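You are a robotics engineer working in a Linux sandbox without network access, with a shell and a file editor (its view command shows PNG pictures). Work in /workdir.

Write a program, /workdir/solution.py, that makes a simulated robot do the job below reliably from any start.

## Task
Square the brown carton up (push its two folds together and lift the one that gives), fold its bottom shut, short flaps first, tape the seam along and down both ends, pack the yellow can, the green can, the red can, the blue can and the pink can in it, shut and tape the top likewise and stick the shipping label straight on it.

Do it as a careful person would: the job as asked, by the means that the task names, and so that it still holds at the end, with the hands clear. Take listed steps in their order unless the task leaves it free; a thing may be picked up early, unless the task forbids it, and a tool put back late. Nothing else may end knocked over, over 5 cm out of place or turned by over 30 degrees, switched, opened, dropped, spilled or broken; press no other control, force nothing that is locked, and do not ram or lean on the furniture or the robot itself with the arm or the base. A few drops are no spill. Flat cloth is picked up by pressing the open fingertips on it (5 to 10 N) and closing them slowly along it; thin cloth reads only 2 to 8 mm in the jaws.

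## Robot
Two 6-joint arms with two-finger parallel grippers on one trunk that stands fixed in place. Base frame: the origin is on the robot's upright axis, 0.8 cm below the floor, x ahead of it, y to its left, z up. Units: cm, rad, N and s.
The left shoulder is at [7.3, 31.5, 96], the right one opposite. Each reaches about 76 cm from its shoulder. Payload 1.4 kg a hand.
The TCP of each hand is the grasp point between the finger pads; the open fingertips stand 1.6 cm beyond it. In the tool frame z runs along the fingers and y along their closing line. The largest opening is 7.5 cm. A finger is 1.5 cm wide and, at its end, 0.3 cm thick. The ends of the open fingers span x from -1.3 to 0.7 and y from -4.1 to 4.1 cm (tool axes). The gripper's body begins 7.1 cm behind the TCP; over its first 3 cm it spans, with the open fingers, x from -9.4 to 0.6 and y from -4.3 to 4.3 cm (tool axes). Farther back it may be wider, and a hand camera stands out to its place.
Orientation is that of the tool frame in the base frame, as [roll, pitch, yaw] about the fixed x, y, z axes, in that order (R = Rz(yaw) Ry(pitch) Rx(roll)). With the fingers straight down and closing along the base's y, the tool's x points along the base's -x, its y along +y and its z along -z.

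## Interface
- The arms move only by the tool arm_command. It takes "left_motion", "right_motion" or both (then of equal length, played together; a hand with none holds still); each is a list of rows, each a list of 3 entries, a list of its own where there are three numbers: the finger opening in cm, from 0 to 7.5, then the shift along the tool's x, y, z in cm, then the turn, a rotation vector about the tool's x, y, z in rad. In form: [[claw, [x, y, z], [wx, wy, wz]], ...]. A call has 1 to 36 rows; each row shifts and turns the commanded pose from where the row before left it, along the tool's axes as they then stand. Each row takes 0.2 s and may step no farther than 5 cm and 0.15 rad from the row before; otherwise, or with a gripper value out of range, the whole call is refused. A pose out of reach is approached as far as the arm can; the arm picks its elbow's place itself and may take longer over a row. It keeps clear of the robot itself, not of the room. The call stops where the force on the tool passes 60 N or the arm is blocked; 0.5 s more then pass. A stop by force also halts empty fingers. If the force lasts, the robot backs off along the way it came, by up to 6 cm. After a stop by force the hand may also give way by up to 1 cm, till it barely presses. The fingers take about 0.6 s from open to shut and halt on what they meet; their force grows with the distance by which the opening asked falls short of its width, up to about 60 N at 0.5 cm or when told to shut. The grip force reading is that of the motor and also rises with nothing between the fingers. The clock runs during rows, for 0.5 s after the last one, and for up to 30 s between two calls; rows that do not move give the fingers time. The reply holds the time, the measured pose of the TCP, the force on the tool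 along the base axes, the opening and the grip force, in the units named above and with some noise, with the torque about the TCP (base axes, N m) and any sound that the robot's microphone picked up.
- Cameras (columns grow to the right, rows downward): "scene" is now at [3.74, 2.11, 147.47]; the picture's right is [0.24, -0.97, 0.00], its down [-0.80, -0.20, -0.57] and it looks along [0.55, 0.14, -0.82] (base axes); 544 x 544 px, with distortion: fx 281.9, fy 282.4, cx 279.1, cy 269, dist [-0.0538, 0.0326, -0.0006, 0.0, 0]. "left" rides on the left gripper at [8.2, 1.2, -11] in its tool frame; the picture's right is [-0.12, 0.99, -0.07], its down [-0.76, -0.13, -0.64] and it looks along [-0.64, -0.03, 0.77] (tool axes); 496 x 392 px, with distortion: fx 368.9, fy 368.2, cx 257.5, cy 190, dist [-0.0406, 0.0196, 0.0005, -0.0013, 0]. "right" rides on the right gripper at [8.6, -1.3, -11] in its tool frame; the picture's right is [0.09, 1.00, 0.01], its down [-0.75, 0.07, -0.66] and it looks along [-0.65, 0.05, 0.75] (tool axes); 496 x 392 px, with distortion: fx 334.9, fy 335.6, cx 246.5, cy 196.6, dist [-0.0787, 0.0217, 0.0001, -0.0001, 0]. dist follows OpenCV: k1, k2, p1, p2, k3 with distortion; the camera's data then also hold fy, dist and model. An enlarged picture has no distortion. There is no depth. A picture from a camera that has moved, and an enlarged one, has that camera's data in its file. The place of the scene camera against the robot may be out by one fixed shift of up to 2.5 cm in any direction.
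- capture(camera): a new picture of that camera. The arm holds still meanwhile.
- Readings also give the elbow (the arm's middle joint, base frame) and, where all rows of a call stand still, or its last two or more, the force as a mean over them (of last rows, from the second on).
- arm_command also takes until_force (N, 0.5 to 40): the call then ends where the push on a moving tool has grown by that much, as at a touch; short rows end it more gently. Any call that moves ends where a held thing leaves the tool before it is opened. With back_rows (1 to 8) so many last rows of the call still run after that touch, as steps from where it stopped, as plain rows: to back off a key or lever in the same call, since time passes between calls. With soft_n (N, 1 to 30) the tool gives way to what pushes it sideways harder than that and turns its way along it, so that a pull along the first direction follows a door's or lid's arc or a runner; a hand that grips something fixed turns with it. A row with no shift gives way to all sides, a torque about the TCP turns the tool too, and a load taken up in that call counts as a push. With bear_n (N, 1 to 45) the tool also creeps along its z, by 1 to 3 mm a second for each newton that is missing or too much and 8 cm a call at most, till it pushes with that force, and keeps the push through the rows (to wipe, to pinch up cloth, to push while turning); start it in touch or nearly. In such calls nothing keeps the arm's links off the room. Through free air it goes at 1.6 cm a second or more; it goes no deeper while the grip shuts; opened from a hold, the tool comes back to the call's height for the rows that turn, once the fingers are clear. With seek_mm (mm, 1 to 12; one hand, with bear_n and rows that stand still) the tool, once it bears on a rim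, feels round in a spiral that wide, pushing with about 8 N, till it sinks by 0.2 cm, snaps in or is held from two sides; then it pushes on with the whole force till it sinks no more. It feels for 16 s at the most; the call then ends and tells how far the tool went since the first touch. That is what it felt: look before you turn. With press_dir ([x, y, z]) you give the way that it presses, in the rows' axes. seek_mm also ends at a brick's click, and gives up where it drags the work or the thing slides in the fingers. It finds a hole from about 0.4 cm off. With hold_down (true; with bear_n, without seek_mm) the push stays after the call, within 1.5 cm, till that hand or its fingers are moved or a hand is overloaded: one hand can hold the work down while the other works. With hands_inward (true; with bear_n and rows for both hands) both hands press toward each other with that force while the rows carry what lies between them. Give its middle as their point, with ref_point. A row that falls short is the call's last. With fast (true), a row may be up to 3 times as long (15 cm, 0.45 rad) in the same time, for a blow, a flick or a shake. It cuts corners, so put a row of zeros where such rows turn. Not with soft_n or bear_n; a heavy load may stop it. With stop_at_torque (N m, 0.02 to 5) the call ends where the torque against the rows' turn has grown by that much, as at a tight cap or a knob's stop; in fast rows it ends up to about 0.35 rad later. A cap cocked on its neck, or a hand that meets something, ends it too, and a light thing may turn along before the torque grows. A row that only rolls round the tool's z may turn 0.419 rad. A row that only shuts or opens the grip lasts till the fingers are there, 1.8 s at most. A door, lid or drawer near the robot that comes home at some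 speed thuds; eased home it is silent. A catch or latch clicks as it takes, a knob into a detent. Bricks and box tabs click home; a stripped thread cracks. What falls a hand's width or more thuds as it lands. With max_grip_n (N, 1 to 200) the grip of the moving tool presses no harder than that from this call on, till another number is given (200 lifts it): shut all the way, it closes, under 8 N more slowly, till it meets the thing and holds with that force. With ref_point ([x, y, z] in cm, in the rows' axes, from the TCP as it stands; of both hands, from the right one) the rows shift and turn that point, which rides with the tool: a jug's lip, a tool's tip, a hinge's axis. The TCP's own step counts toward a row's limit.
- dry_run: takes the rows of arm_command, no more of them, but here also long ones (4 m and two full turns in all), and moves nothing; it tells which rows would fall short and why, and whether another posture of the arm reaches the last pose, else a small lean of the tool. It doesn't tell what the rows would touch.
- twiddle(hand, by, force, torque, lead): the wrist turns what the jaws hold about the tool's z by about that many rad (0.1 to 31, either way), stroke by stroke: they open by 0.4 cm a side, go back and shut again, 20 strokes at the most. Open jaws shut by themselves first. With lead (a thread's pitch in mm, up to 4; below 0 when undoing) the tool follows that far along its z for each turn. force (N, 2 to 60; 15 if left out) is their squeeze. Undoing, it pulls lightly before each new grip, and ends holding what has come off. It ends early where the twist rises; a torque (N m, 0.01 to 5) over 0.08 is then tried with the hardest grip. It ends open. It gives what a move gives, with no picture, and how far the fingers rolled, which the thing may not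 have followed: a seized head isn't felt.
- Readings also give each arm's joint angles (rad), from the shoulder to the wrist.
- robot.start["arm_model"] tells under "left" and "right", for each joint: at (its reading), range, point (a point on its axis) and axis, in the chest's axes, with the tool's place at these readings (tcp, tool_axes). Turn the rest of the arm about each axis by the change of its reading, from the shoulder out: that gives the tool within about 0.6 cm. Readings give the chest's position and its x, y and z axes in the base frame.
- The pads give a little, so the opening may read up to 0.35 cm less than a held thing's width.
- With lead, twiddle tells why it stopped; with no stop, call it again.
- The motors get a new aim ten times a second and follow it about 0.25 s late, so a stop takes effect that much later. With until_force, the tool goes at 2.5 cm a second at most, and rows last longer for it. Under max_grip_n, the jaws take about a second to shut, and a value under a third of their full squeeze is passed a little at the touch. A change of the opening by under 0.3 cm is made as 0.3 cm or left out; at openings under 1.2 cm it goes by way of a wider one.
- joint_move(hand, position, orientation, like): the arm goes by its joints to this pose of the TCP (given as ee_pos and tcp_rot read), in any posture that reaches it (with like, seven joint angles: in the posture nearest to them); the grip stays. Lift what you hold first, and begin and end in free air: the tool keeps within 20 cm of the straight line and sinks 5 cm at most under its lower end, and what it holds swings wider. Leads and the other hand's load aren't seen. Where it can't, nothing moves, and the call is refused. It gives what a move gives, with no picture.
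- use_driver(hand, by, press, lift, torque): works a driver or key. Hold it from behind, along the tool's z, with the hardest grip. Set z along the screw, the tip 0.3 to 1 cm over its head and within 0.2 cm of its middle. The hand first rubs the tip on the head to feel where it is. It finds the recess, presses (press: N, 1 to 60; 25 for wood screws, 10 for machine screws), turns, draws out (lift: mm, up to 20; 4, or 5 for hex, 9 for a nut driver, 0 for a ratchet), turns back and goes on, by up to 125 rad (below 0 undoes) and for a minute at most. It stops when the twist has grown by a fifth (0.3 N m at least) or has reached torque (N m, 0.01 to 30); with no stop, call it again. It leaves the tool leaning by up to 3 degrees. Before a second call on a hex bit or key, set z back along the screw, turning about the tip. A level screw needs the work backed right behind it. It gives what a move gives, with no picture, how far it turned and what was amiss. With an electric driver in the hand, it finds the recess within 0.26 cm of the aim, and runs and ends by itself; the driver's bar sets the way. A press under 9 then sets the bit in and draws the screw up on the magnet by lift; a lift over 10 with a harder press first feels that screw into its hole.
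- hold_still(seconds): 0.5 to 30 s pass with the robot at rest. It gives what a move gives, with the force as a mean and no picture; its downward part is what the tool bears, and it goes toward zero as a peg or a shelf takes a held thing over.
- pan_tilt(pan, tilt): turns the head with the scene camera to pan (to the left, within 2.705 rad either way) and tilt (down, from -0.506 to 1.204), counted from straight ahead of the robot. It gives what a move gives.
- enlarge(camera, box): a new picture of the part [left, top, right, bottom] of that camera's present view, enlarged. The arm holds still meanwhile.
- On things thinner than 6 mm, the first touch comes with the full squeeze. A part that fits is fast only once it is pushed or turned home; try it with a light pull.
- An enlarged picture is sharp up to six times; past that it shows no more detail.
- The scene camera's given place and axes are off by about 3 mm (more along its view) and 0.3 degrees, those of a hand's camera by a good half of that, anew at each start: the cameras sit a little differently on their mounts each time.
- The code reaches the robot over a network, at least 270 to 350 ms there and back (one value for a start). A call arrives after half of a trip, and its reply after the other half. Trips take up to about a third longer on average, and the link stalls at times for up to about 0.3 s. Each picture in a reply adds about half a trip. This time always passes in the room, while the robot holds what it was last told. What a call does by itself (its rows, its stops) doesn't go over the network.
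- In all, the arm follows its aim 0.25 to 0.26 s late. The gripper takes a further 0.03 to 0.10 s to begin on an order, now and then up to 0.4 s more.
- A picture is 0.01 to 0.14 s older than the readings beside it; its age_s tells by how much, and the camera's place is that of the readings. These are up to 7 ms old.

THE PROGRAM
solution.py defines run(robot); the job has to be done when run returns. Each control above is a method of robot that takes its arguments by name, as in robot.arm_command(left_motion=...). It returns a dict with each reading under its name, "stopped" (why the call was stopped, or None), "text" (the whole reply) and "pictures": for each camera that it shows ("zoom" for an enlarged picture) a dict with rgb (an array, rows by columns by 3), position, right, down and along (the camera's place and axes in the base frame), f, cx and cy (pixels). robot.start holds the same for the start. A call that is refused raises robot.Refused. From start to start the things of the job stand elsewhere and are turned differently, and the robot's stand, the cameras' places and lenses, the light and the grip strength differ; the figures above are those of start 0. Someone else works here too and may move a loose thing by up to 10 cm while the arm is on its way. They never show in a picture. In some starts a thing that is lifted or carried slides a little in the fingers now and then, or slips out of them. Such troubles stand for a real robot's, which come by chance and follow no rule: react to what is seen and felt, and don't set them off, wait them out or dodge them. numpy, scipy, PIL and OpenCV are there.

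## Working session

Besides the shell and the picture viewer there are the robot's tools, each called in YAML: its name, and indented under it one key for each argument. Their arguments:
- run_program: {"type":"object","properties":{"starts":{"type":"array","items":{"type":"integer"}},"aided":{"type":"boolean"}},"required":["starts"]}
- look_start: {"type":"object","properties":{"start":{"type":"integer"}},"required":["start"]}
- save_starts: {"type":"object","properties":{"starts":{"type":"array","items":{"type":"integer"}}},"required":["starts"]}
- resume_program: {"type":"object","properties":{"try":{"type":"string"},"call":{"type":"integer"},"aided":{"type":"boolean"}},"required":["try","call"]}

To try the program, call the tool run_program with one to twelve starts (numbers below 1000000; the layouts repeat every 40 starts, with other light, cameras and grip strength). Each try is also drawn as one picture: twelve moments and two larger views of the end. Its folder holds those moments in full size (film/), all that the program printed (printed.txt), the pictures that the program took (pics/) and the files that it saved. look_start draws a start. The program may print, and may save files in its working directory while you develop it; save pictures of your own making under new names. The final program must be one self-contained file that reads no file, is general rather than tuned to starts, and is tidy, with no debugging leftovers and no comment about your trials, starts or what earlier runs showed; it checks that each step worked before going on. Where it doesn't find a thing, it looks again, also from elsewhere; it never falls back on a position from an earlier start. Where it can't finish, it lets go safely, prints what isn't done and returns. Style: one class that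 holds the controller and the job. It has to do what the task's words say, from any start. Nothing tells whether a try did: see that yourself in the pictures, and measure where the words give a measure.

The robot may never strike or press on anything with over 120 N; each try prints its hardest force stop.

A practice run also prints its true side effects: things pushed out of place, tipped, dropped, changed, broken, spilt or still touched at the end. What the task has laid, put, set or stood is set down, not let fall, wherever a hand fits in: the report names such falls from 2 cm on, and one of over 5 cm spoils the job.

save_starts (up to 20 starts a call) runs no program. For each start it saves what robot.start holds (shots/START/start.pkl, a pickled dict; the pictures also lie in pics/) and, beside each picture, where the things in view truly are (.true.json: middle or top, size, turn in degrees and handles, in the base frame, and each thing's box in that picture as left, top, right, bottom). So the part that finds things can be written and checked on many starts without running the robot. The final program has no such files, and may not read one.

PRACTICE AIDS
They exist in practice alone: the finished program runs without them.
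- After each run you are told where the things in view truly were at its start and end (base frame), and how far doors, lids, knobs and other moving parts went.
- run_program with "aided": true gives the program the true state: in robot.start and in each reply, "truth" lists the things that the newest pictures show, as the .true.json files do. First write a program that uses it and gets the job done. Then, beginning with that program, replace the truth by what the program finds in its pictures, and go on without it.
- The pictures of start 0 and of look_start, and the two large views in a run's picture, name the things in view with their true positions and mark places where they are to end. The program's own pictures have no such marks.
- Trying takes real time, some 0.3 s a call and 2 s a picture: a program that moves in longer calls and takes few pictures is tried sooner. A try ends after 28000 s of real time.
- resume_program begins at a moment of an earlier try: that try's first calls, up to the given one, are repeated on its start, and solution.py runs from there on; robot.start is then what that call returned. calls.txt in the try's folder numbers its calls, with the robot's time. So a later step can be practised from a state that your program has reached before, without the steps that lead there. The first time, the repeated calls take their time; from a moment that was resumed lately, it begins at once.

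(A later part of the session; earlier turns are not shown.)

```bash
cd /workdir && wc -l src/* && cat src/00_head.py src/constants.py src/helpers.py
```

```text
   192 src/00_head.py
   235 src/10_motion.py
   173 src/20_calib.py
   218 src/30_eyes.py
   121 src/40_cans.py
   170 src/50_square.py
   224 src/55_fold.py
   124 src/60_tape.py
    64 src/70_label.py
   121 src/90_run.py
    29 src/constants.py
    50 src/dev.py
    67 src/helpers.py
     4 src/init.py
    97 src/shapes.py
  1889 total
"""Sets up a flat carton, packs five cans in it, tapes it shut and labels it.

Units are cm, N and rad in the base frame; the angles of flaps and leans are in degrees.
An "aim" is a tuple (TCP position, tool axes, finger opening, force to exert).
A "box" is a tuple (middle, axes, half sizes), an "arm" one of (side, shoulder, axes of its mount).
"""
import re
from contextlib import suppress
from itertools import product

import cv2
import numpy as np
from scipy.ndimage import map_coordinates
from scipy.spatial.transform import Rotation

rad, deg, norm = np.radians, np.degrees, np.linalg.norm
EYE = np.eye(3)
X, Y, Z = EYE
NIL = np.zeros(3)


def vec(*values):
    return np.array(values, float)


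# The robot
HANDS = ('left', 'right')
SIDE = {'left': -1.0, 'right': 1.0}
OTHER = {'left': 'right', 'right': 'left'}
ARMS = {hand: (SIDE[hand], vec(6, -30 * SIDE[hand], 96), EYE) for hand in HANDS}
JOINT_LOW = vec(-2.583, -1.536, 0.035, -1.536, 0.035, -2.059)
JOINT_HIGH = vec(3.019, 2.059, 3.054, 1.536, 3.107, 2.059)
JOINT_STIFFNESS = vec(80, 80, 80, 10, 10, 10)
JOINT_SAG = rad(vec(0, 1.0, 0.33, 2.9, 3.3, 0))
JOINT_PLAY = rad(vec(0.17, 0.04, 0, 0, 0.15, 0.05))
JOINT_LEVER = vec(45, 45, 35, 22, 17, 9)
PARKED = vec(-0.75, 0.1, 1.5, 1.2, 1.57, 0)
WRIST_TO_TCP = vec(4.4, 0, 16.63)
FINGERTIP = vec(0, 0, 1.6)
TRUNK = [(vec(0, 0, 81.5), EYE, vec(16.2, 45, 3)), (vec(5, 30, 90), EYE, vec(5, 5, 8)),
         (vec(5, -30, 90), EYE, vec(5, 5, 8)), (vec(-5, 0, 115), EYE, vec(4, 4, 35)),
         (vec(2, 0, 150), EYE, vec(7, 7, 7))]
#CONSTANTS


def unit(v):
    return v / norm(v, axis=-1, keepdims=True)


def rotation(rotvec):
    return Rotation.from_rotvec(rotvec).as_matrix()


def rotvec_of(matrix):
    return Rotation.from_matrix(matrix).as_rotvec()


def turn(axis, angle):
    """Rotation about the coordinate axis 0, 1 or 2, for one angle or an array of them."""
    i, j = (axis + 1) % 3, (axis + 2) % 3
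    m = np.zeros(np.shape(angle) + (3, 3))
    m[..., axis, axis] = 1
    m[..., i, i] = m[..., j, j] = np.cos(angle)
    m[..., j, i] = np.sin(angle)
    m[..., i, j] = -m[..., j, i]
    return m


def frame(z, x):
    """Axes with the given z, and x as near to the given one as can be."""
    z = unit(z)
    x = unit(x - z * (z @ x))
    return np.column_stack([x, np.cross(z, x), z])


def links(arm, q):
    """Origin and axes of upper arm, forearm, wrist, hand and tool, for one posture or many."""
    s, shoulder, mount = arm
    base = mount @ turn(2, s * q[..., 0])
    upper = base @ turn(1, q[..., 1])
    fore = upper @ turn(1, q[..., 2])
    wrist = fore @ turn(1, q[..., 3])
    tool = wrist @ turn(0, s * (q[..., 4] - np.pi / 2)) @ turn(2, s * q[..., 5])
    steps = [base @ vec(2, 0, 0), upper @ vec(0, 0, 26.4), fore @ vec(-6, 0, 24.5), wrist @ vec(0, 0, 7.4),
             tool @ WRIST_TO_TCP]
    return list(zip(shoulder + np.cumsum(steps, axis=0), (upper, fore, wrist, tool, tool)))


def forward(arm, q):
    return links(arm, q)[-1]


def inverse(arm, p, axes):
    """Joint angles for a tool pose, and their margin to the limits (below 0: out of reach)."""
    s, shoulder, mount = arm
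    w = (p - axes @ WRIST_TO_TCP - shoulder) @ mount
    swing = np.arctan2(w[1], w[0])
    m = turn(2, -swing) @ mount.T @ axes
    pitch = (np.arctan2(m[0, 2], m[2, 2]) + 0.5) % (2 * np.pi) - 0.5
    out, up = np.hypot(w[0], w[1]) - 2 - 7.4 * np.sin(pitch), w[2] - 7.4 * np.cos(pitch)
    upper, fore, span = 26.4, 25.224, np.hypot(out, up)
    bend = np.arccos(np.clip((span ** 2 - upper ** 2 - fore ** 2) / (2 * upper * fore), -1, 1))
    lift = np.arctan2(out, up) - np.arctan2(fore * np.sin(bend), upper + fore * np.cos(bend))
    elbow = bend + 0.2402
    q = vec(s * swing, lift, elbow, pitch - lift - elbow, np.pi / 2 - s * np.arcsin(np.clip(m[1, 2], -1, 1)),
            s * np.arctan2(m[1, 0], m[1, 1]))
    return q, min((q - JOINT_LOW).min(), (JOINT_HIGH - q).min(), (upper + fore - span) / 10)


def jacobian(arm, q, point):
    """Motion (m) of a point on the tool for each joint's turn."""
    (p0, upper), (p1, _), (p2, wrist), (p3, tool), _ = links(arm, q)
    s, y = arm[0], upper[:, 1]
    axes = np.array([s * Z, y, y, y, s * wrist[:, 0], s * tool[:, 2]])
    return np.cross(axes, point - np.array([arm[1], p0, p1, p2, p3, p3])).T / 100


def hand_balls(opening):
    """Balls (x, y, z, radius) in the tool frame that cover the gripper and its camera."""
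    w = opening / 2
    half = np.array([(-0.3, w + 0.1, 0.8, 0.9), (-1, w + 0.2, -1.5, 1.5), (-1.8, w + 0.4, -4.3, 2.3),
                     (-5, w + 0.6, -6, 2), (-1.7, 2, -9, 2.9), (-7, 2, -9, 2.9)])
    middle = [(-4.4, 0, -13, 3.5), (-4.4, 0, -17, 4.5), (8.6, 0, -11.7, 2.5), (3.5, 0, -11.5, 1.6)]
    return np.vstack([middle, half, half * vec(1, -1, 1, 1)])


def arm_balls(arm, postures, balls):
    """Middles and radii of balls that cover the arm and the given balls on its tool."""
    _, (elbow, fore), (_, wrist), (neck, _), (p, tool) = links(arm, postures)
    arm = [elbow, neck + wrist @ vec(-6.7, 0, 0)] + [elbow + fore @ vec(-6, 0, z) for z in (4, 9, 14, 19, 24.5)]
    on_tool = p[:, None] + np.einsum('nij,kj->nki', tool, balls[:, :3])
    return np.hstack([np.stack(arm, 1), on_tool]), np.r_[5, 4.7, 4, 3.5, 3.5, 3.5, 4.5, balls[:, 3]]


def box_gap(points, box):
    middle, axes, half = box
    d = np.abs((points - middle) @ axes) - half
    return norm(np.maximum(d, 0), axis=-1) + np.minimum(d.max(-1), 0)


def project(picture, points):
    """Pixels of points of the base frame."""
    local = (points - picture['position']) @ picture['axes']
    n = local[..., :2] / local[..., 2:]
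    r2 = (n ** 2).sum(-1, keepdims=True)
    return picture['centre'] + picture['focus'] * n * (1 + picture['k'][0] * r2 + picture['k'][1] * r2 ** 2)


def rays(picture, pixels):
    """Directions in the base frame that pixels look along."""
    n = seen = (pixels - picture['centre']) / picture['focus']
    for _ in range(5):
        r2 = (n ** 2).sum(-1, keepdims=True)
        n = seen / (1 + picture['k'][0] * r2 + picture['k'][1] * r2 ** 2)
    return unit(n @ picture['axes'][:, :2].T + picture['axes'][:, 2])


def on_level(picture, pixels, height):
    """Points at a given height that pixels show."""
    d = rays(picture, pixels)
    return picture['position'] + d * (height - picture['position'][2]) / d[..., 2:]


def fit(errors, x, tolerances):
    """Gauss-Newton; errors(x) gives the measurements' errors, weighed robustly, and the priors' ones."""
    for tolerance in tolerances:
        measured, prior = errors(x)
        now = np.r_[measured, prior]
        weight = np.r_[(1 + (measured / tolerance) ** 2) ** -0.5, np.ones(len(prior))]
        slope = np.array([np.concatenate(errors(x + step)) - now for step in 1e-3 * np.eye(len(x))]) * 1e3
        x = x - np.linalg.lstsq((slope * weight).T, now * weight, rcond=None)[0]
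    return x
#HELPERS
#SHAPES


class CartonPacker:
    """The controller of both arms, the eyes and the job. A step that fails raises RuntimeError."""

    def __init__(self, robot):
        self.robot = robot
        self.reading = dict(robot.start)
        self.arm = dict(ARMS)
        self.joint_offset = {hand: np.zeros(6) for hand in HANDS}
        self.camera_offset = np.zeros(6)
        self.obstacles = {'table': (vec(60, 0, 43), EYE, vec(45, 90, 43))}
        self.aim, self.posture, self.commanded = {}, {}, {}
        self.last_way = {hand: np.zeros(6) for hand in HANDS}
        self.held = {hand: None for hand in HANDS}
        for hand in HANDS:
            self.take_over(hand, self.opening(hand))
#INIT

# Looks, against the colour of the table: least and most hue, saturation and brightness
LOOKS = {'card': ((8, 0.24, -1), (46, 2, 9)), 'tape': ((16, 0.5, -1), (42, 2, 9)),
         'yellow': ((37, 0.33, -1), (72, 2, 9)), 'green': ((90, 0.16, -1), (170, 2, 9)),
         'red': ((-14, 0.35, -1), (21, 2, 9)), 'blue': ((195, 0.2, -1), (255, 2, 9)),
         'pink': ((-65, 0.13, -1), (0, 0.6, 9)), 'black': ((-99, -1, -1), (999, 2, 0.48)),
         'white': ((-99, -1, 0.6), (999, 0.22, 9)), 'any': ((-99, -1, -1), (999, 2, 9))}
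USUAL_TABLE = 74

# The carton. Its frame has x along the seam and lies in the middle of the upper rim; while the carton is
# flat or on its side, it lies on the table under the middle of the lower long wall.
LENGTH, WIDTH, HEIGHT, FLAP, BOARD = 21.2, 15.2, 11.1, 7.5, 0.37
LEVER = 5.7  # from a flap's hinge to the finger that folds it

# The cans: x and y in the carton, and the heading, tilt and lean that keep the hand off the upright flaps
SLOTS = {'yellow': (6.8, -3.6, 180, 44, 11), 'green': (-0.2, -3.6, 180, -3, 11), 'red': (-7, -3.6, 180, -3, 11),
         'blue': (3.9, 3.9, 90, 3, 0), 'pink': (-3.9, 3.9, 90, 3, 0)}
# Radius and depth, as shares of a can's, of the rings between its pale and its painted bands
CAN_RINGS = vec((1, 0.9), (1, 0.84), (1, 0.81), (1, 0.635), (1, 0.235), (1, 0.17), (0.85, 0.04), (0.85, 0))

# The tape gun. Its frame lies in its middle, with x along the handle toward the roll.
GUN_ROLLER, GUN_ROLL, GUN_GRIP = vec(14.15, -5.05, 0), vec(3.4, 0.85, 0), vec(-6.2, -1.75, -0.7)
GUN_PARTS = {'gun handle': (vec(-9.05, -1.75, 0), vec(6.15, 1, 1.6)), 'gun roll': (GUN_ROLL, vec(5.1, 5.1, 2.9)),
             'gun nose': (vec(11.5, -3.5, 0), vec(3.8, 2.8, 2.9))}
GUN_BALLS = np.array([(-14, -1.75, 0, 1.6), (-11, -1.75, 0, 1.6), (13, -4, 0, 3), (9.5, -3, 0, 3)]
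                     + [(3.4 + 3 * np.cos(a), 0.85 + 3 * np.sin(a), 0, 3) for a in np.arange(6) * np.pi / 3])

# The shipping label. Its frame lies in its middle, with x from the free end toward the feeder.
LABEL, FEEDER, FEEDER_MIDDLE = vec(11.4, 7.6, 0), vec(10.8, 11.8, 7.5), vec(2.95, 0, -3.75)


def plan_view(picture, middle, axes, half, density):
    """The picture laid on the plane of the first two axes; columns run along the first, rows along the second."""
    a, b = (np.arange(-round(h * density), round(h * density) + 1) / density for h in half)
    pixels = project(picture, middle + a[None, :, None] * axes[:, 0] + b[:, None, None] * axes[:, 1])
    return cv2.remap(picture['rgb'], pixels.astype(np.float32), None, cv2.INTER_LINEAR)


def opened(mask, size):
    """The mask without what is thinner than size."""
    disc = cv2.getStructuringElement(cv2.MORPH_ELLIPSE, (size, size))
    return cv2.morphologyEx(mask.astype(np.uint8), cv2.MORPH_OPEN, disc)


def blobs(mask):
    """The pixels of each connected part of a mask, the largest first."""
    count, parts, stats, _ = cv2.connectedComponentsWithStats(mask.astype(np.uint8))
    return [np.argwhere(parts == i)[:, ::-1] for i in sorted(range(1, count), key=lambda i: -stats[i, 4])]


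def yaw_of(pose):
    return np.arctan2(pose[1][1, 0], pose[1][0, 0])


def pose_of(numbers):
    return numbers[:3], turn(2, numbers[3])


def between(a, b, t):
    """The pose part of the way from one pose to another."""
    return a[0] + (b[0] - a[0]) * t, a[1] @ rotation(rotvec_of(a[1].T @ b[1]) * t)


def apart(a, b):
    """How far two poses are from each other; a turn counts as it moves a point 10 cm out."""
    return norm(a[0] - b[0]) + 10 * norm(a[1][:, 0] - b[1][:, 0])


def placed(pose, aim):
    """An aim given in the frame of a pose."""
    return pose[0] + pose[1] @ aim[0], pose[1] @ aim[1], aim[2], pose[1] @ aim[3]


def changed(aim, shift=NIL, opening=None, force=NIL):
    return aim[0] + shift, aim[1], aim[2] if opening is None else opening, force


def touch(point, axes, opening=0, force=NIL):
    """The aim that has the middle of the fingertips at a point."""
    return point - axes @ FINGERTIP, axes, opening, force


def downward(heading, tilt):
    """Tool axes with the camera toward a heading, and the fingers down and tilted away from it."""
    return turn(2, heading) @ turn(1, rad(tilt)) @ frame(-Z, X)


def on_flap(out, ahead, angle, radius, force=0, opening=0, tilt=20, shift=NIL):
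    """The aim (carton frame) with the outer finger's tip on the outer face of the flap on the side out.

    The hand tilts outward; along the hinge the fingers lean by ahead, with the camera behind them.
    """
    hinge = out * LENGTH / 2 - 0.3 * Z if out[0] else out * WIDTH / 2
    flap, hand = (rotation(np.cross(out, Z) * rad(a)) for a in (angle, -tilt))
    point = hinge + flap @ (radius * Z + 0.2 * out) - hand @ out * opening / 2 + shift
    return touch(point, frame(hand @ -Z + ahead, -ahead), opening, -force * flap @ out)
```

```bash
cd /workdir && cat src/init.py src/10_motion.py
```

```text
        self.overview = self.white = self.table_outline = self.bench = self.gun_home = None
        self.table, self.cans, self.can_radius, self.packed = 0, {}, 2.65, []
        self.carton, self.gun, self.label = ((height * Z, turn(2, -np.pi / 2)) for height in (0, 2.9, FEEDER[2]))
        self.stance, self.shear, self.flaps = 'lying', 2, np.zeros(4)

    # ------------------------------------------------------------------ readings

    def call(self, name, **arguments):
        reply = getattr(self.robot, name)(**arguments)
        self.reading.update(reply)
        return reply

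    def opening(self, hand):
        return self.reading[hand + '_opening']

    def read_pose(self, hand):
        return (vec(*self.reading[hand + '_ee_pos']),
                Rotation.from_euler('xyz', self.reading[hand + '_tcp_rot']).as_matrix())

    def joint_error(self, hand, q):
        """What the joints' readings lack: zero errors, sag and play."""
        neck, axes = links(ARMS[hand], q)[3]
        lever = jacobian(ARMS[hand], q, neck + axes @ vec(1, 0, 6))[2]
        return self.joint_offset[hand] - JOINT_SAG * lever - JOINT_PLAY * self.last_way[hand]

    def joints(self, hand):
        q = inverse(ARMS[hand], *self.read_pose(hand))[0]
        return q + self.joint_error(hand, q)

    def pose(self, hand):
        return forward(self.arm[hand], self.joints(hand))

    def tip(self, hand, pose=None):
        """The point that works: between the fingertips, or on the thing held."""
        p, axes = (pose or self.pose(hand))[:2]
        return p + axes @ (self.held[hand]['tip'] if self.held[hand] else FINGERTIP)

    def lag(self, hand):
        """Where the working point is, seen from where it is meant to be."""
        return self.tip(hand) - self.tip(hand, self.aim[hand])

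    def push(self, hand):
        """The force that the working point exerts, from the give of the soft joints."""
        q, trust = self.joints(hand), 1 / vec(0.4, 1.2, 0.8, 0.1, 0.1, 0.1)
        torque = JOINT_STIFFNESS * (self.posture[hand] - q)
        lever = jacobian(self.arm[hand], q, self.tip(hand)) * trust
        return self.aim[hand][3] + np.linalg.lstsq(lever.T, torque * trust, rcond=None)[0]

    # ------------------------------------------------------------------ motion

    def take_over(self, hand, opening, reset=False):
        """Goes on from where the hand is. The robot does so after a stop; else it has to be reset."""
        self.commanded[hand] = self.read_pose(hand)
        if reset:
            with suppress(self.robot.Refused):
                self.call('joint_move', hand=hand, position=self.reading[hand + '_ee_pos'],
                          orientation=self.reading[hand + '_tcp_rot'])
        self.posture[hand] = self.joints(hand)
        self.aim[hand] = (*self.pose(hand), float(np.clip(opening, 0, 7.5)), NIL)

    def within_reach(self, hand, aim):
        """The aim, leant a little about its working point if the arm would hardly reach it otherwise."""
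        def leant(spin):
            return tip + rotation(spin) @ (aim[0] - tip), rotation(spin) @ aim[1], *aim[2:]

        tip, lean = self.tip(hand, aim), NIL
        for _ in range(6):
            margin = self.margin(hand, leant(lean))
            if margin > 0.09:
                break
            slope = vec(*[self.margin(hand, leant(lean + 0.01 * axis)) - margin for axis in EYE]) / 0.01
            lean = lean + slope * (0.1 - margin) / (slope @ slope + 1e-6)
            lean = lean / max(norm(lean) / 0.4, 1)
        self.leant = max(getattr(self, 'leant', 0), deg(norm(lean)))  #DEV
        return leant(lean)

    def lead(self, hand, aim):
        """The pose to command so that the soft joints reach the aim against friction, load and force."""
        p, axes, _, force = self.within_reach(hand, aim)
        q = np.clip(inverse(self.arm[hand], p, axes)[0], JOINT_LOW, JOINT_HIGH)
        friction = vec(4.5, 0.39 * norm((p - axes @ WRIST_TO_TCP - ARMS[hand][1])[:2]), 10, 8, 7, 7) / 1000
        self.last_way[hand] = np.clip(self.last_way[hand] + 2 * (q - self.posture[hand]) / friction, -1, 1)
        self.posture[hand], self.aim[hand] = q, aim
        torque = force @ jacobian(self.arm[hand], q, self.tip(hand, aim))
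        if self.held[hand]:
            torque += self.held[hand]['weight'] * jacobian(self.arm[hand], q, p + axes @ self.held[hand]['middle'])[2]
        q = q - self.joint_error(hand, q) + friction * self.last_way[hand] + torque / JOINT_STIFFNESS
        q[2] = max(q[2], 0.3)
        return forward(ARMS[hand], np.clip(q, JOINT_LOW + 0.02, JOINT_HIGH - 0.02))

    def rows_for(self, aims):
        """Rows of arm_command that take the hands on to their next aims."""
        steps = {}
        for hand, aim in aims.items():
            p, axes = self.commanded[hand]
            self.commanded[hand] = new = self.lead(hand, aim)
            steps[hand] = (float(aim[2]), (new[0] - p) @ axes, rotvec_of(axes.T @ new[1]))
        n = 1 + int(max(max(norm(shift) / 4.9, norm(spin) / 0.148) for _, shift, spin in steps.values()))
        return [{hand: [opening, (shift @ rotation(spin * i / n) / n).tolist(), (spin / n).tolist()]
                 for hand, (opening, shift, spin) in steps.items()} for i in range(n)]

    def play(self, paths):
        """Runs lists of closely spaced aims, one list a hand, and gives the text of the replies."""
        aims = [dict(zip(paths, step)) for step in zip(*paths.values())]
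        rows, done, text = [], 0, ''
        while rows or done < len(aims):
            while done < len(aims) and len(rows) < 36:
                rows += [(done, row) for row in self.rows_for(aims[done])]
                done += 1
            batch, rows = rows[:36], rows[36:]
            reply = self.call('arm_command', **{h + '_motion': [row[h] for _, row in batch] for h in paths})
            text += reply['text']
            trouble = reply['stopped'] or ('out of reach' if 'out of reach' in reply['text'] else None)
            if trouble:
                for hand in paths:
                    self.take_over(hand, batch[0][1][hand][0], trouble == 'out of reach')
                loss = re.search(r'row (\d+) \((\w+) hand\): the held thing left', trouble)
                if not loss:
                    raise RuntimeError(f'a move failed: {trouble}')
                if self.held[loss[2]]:
                    name, self.held[loss[2]] = self.held[loss[2]]['name'], None
                    raise RuntimeError(f'the {name} slipped out of the hand')
                rows, done = [], min(batch[min(int(loss[1]), len(batch)) - 1][0] + 1, len(aims) - 1)
        return text

    def move(self, pose=(NIL, EYE), step=1.5, spin=0.1, dwell=0, **ways):
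        """Straight moves of left and right through an aim or a list of them, given in the frame of a pose.

        Step and spin are the most for a row; dwell is a number of rows at rest after the move.
        """
        ways = {hand: [self.aim[hand]] + [placed(pose, aim) for aim in (way if isinstance(way, list) else [way])]
                for hand, way in ways.items()}
        paths = {hand: [] for hand in ways}
        for k in range(1, max(map(len, ways.values()))):
            legs = {hand: (way[min(k, len(way)) - 1], way[min(k, len(way) - 1)]) for hand, way in ways.items()}
            n = 1 + int(max(max(norm(b[0] - a[0]) / step, norm(rotvec_of(a[1].T @ b[1])) / spin,
                                norm(b[3] - a[3]) / 3) for a, b in legs.values()) - 1e-6)
            for hand, (a, b) in legs.items():
                paths[hand] += [(*between(a, b, t), b[2], a[3] + (b[3] - a[3]) * t) for t in np.arange(1, n + 1) / n]
        return self.play({hand: path + path[-1:] * dwell for hand, path in paths.items()})

    def move_both(self, pose, aim_of, waypoints, **options):
        """Both hands through aim_of(hand, *waypoint)."""
        self.move(pose, **{hand: [aim_of(hand, *w) for w in waypoints] for hand in HANDS}, **options)

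    def expect(self, trouble, *hands, within=2.2):
        """Fails if something has kept a hand from its aim."""
        self.log('expect', trouble, *[self.lag(hand).round(1) for hand in hands])  #DEV
        if any(norm(self.lag(hand)) > within for hand in hands):
            self.snap('trouble', self.carton[0])  #DEV
            raise RuntimeError(trouble)

    def nudge(self, hand, shift, step=1.5):
        self.move(step=step, **{hand: changed(self.aim[hand], shift)})

    def grip(self, opening, *hands):
        self.move(dwell=2, **{hand: changed(self.aim[hand], opening=opening) for hand in hands})

    def margin(self, hand, *aims):
        """How far the joints stay from their limits in all of the aims."""
        return min(inverse(self.arm[hand], *aim[:2])[1] for aim in aims)

    def balls_at(self, hand, *aims):
        """Middles and radii of balls that cover the arm in all of the aims."""
        postures = np.array([inverse(self.arm[hand], *aim[:2])[0] for aim in aims])
        points, radii = arm_balls(self.arm[hand], postures, hand_balls(aims[0][2]))
        return points.reshape(-1, 3), np.tile(radii, len(aims))

    def gaps(self, balls, *ignored):
        """The gap between some balls and each obstacle."""
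        return {name: (box_gap(balls[0], box) - balls[1]).min()
                for name, box in [*self.obstacles.items(), *enumerate(TRUNK)] if name not in ignored}

    def clearance(self, hand, postures, opening):
        """Least gap from the arm and its load to the other arm, the trunk and the obstacles."""
        def balls(h, w):
            return np.vstack([hand_balls(w)] + ([self.held[h]['balls']] if self.held[h] else []))

        other = OTHER[hand]
        points, radii = arm_balls(self.arm[hand], np.atleast_2d(postures), balls(hand, opening))
        others, their_radii = arm_balls(self.arm[other], self.posture[other][None], balls(other, self.aim[other][2]))
        gap = (norm(points[:, :, None] - others[0], axis=-1) - their_radii).min(-1) - 1
        for box in TRUNK + list(self.obstacles.values()):
            gap = np.minimum(gap, box_gap(points, box))
        return (gap - radii).min(1)

    def route(self, hand, start, goal, opening):
        """Postures that lead from start to goal round the obstacles."""
        def distance(a, b):
            return norm((a - b) * JOINT_LEVER, axis=-1)

        def free(a, b):
            q = np.linspace(a, b, int(distance(a, b) / 2) + 2)
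            needed = np.minimum(ends[0] + 0.15 * distance(q, start), ends[1] + 0.15 * distance(q, goal)) - 0.2
            return (self.clearance(hand, q, opening) > np.minimum(2.5, needed)).all()

        ends = self.clearance(hand, [start, goal], opening)
        if free(start, goal):
            return [start, goal]
        random = np.random.default_rng(0)
        trees, found = ([[start]], [[goal]]), []
        for i in range(2000):
            q = start + (goal - start) * random.uniform(-0.1, 1.1)
            q = q + random.normal(size=6) * random.uniform(2, 12 + i / 40) / JOINT_LEVER
            q = np.clip(q, JOINT_LOW + vec(0.1, 0.1, 0.5, 0.1, 0.1, 0.1), JOINT_HIGH - 0.1)
            if self.clearance(hand, q, opening)[0] < 2.5:
                continue
            grown = []
            for tree in trees:
                for path in tree[:1] + sorted(tree[1:], key=lambda branch: distance(branch[-1], q))[:1]:
                    if free(path[-1], q):
                        tree.append(path + [q])
                        grown.append(tree[-1])
                        break
            if len(grown) == 2:
                found.append(np.array(grown[0] + grown[1][-2::-1]))
            if found and i > 80:
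                return min(found, key=lambda way: distance(way[1:], way[:-1]).sum())
        raise RuntimeError(f'the {hand} arm finds no free way')

    def travel(self, hand, aim, pose=(NIL, EYE)):
        """Goes through free air to an aim; the fingers change their opening half way."""
        goal, margin = inverse(self.arm[hand], *self.within_reach(hand, placed(pose, aim))[:2])
        if margin < 0:
            raise RuntimeError(f'the {hand} arm does not reach')
        before = self.aim[hand][2]
        way = self.route(hand, self.posture[hand], goal, max(aim[2], before))
        poses = []
        for a, b in zip(way, way[1:]):
            p, axes = forward(self.arm[hand], np.linspace(a, b, 21))
            spins = rotvec_of(axes[:-1].transpose(0, 2, 1) @ axes[1:])
            n = 1 + int(20 * max(norm(np.diff(p, axis=0), axis=1).max() / 4.3, norm(spins, axis=1).max() / 0.13))
            poses += zip(*forward(self.arm[hand], np.linspace(a, b, n + 1)[1:]))
        self.play({hand: [(*pose, before if i < len(poses) // 2 else aim[2], NIL) for i, pose in enumerate(poses)]})

    def park(self, *hands):
        for hand in hands:
            if norm(self.posture[hand] - PARKED) > 0.1:
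                self.travel(hand, (*forward(self.arm[hand], PARKED), 7.5, NIL))
```

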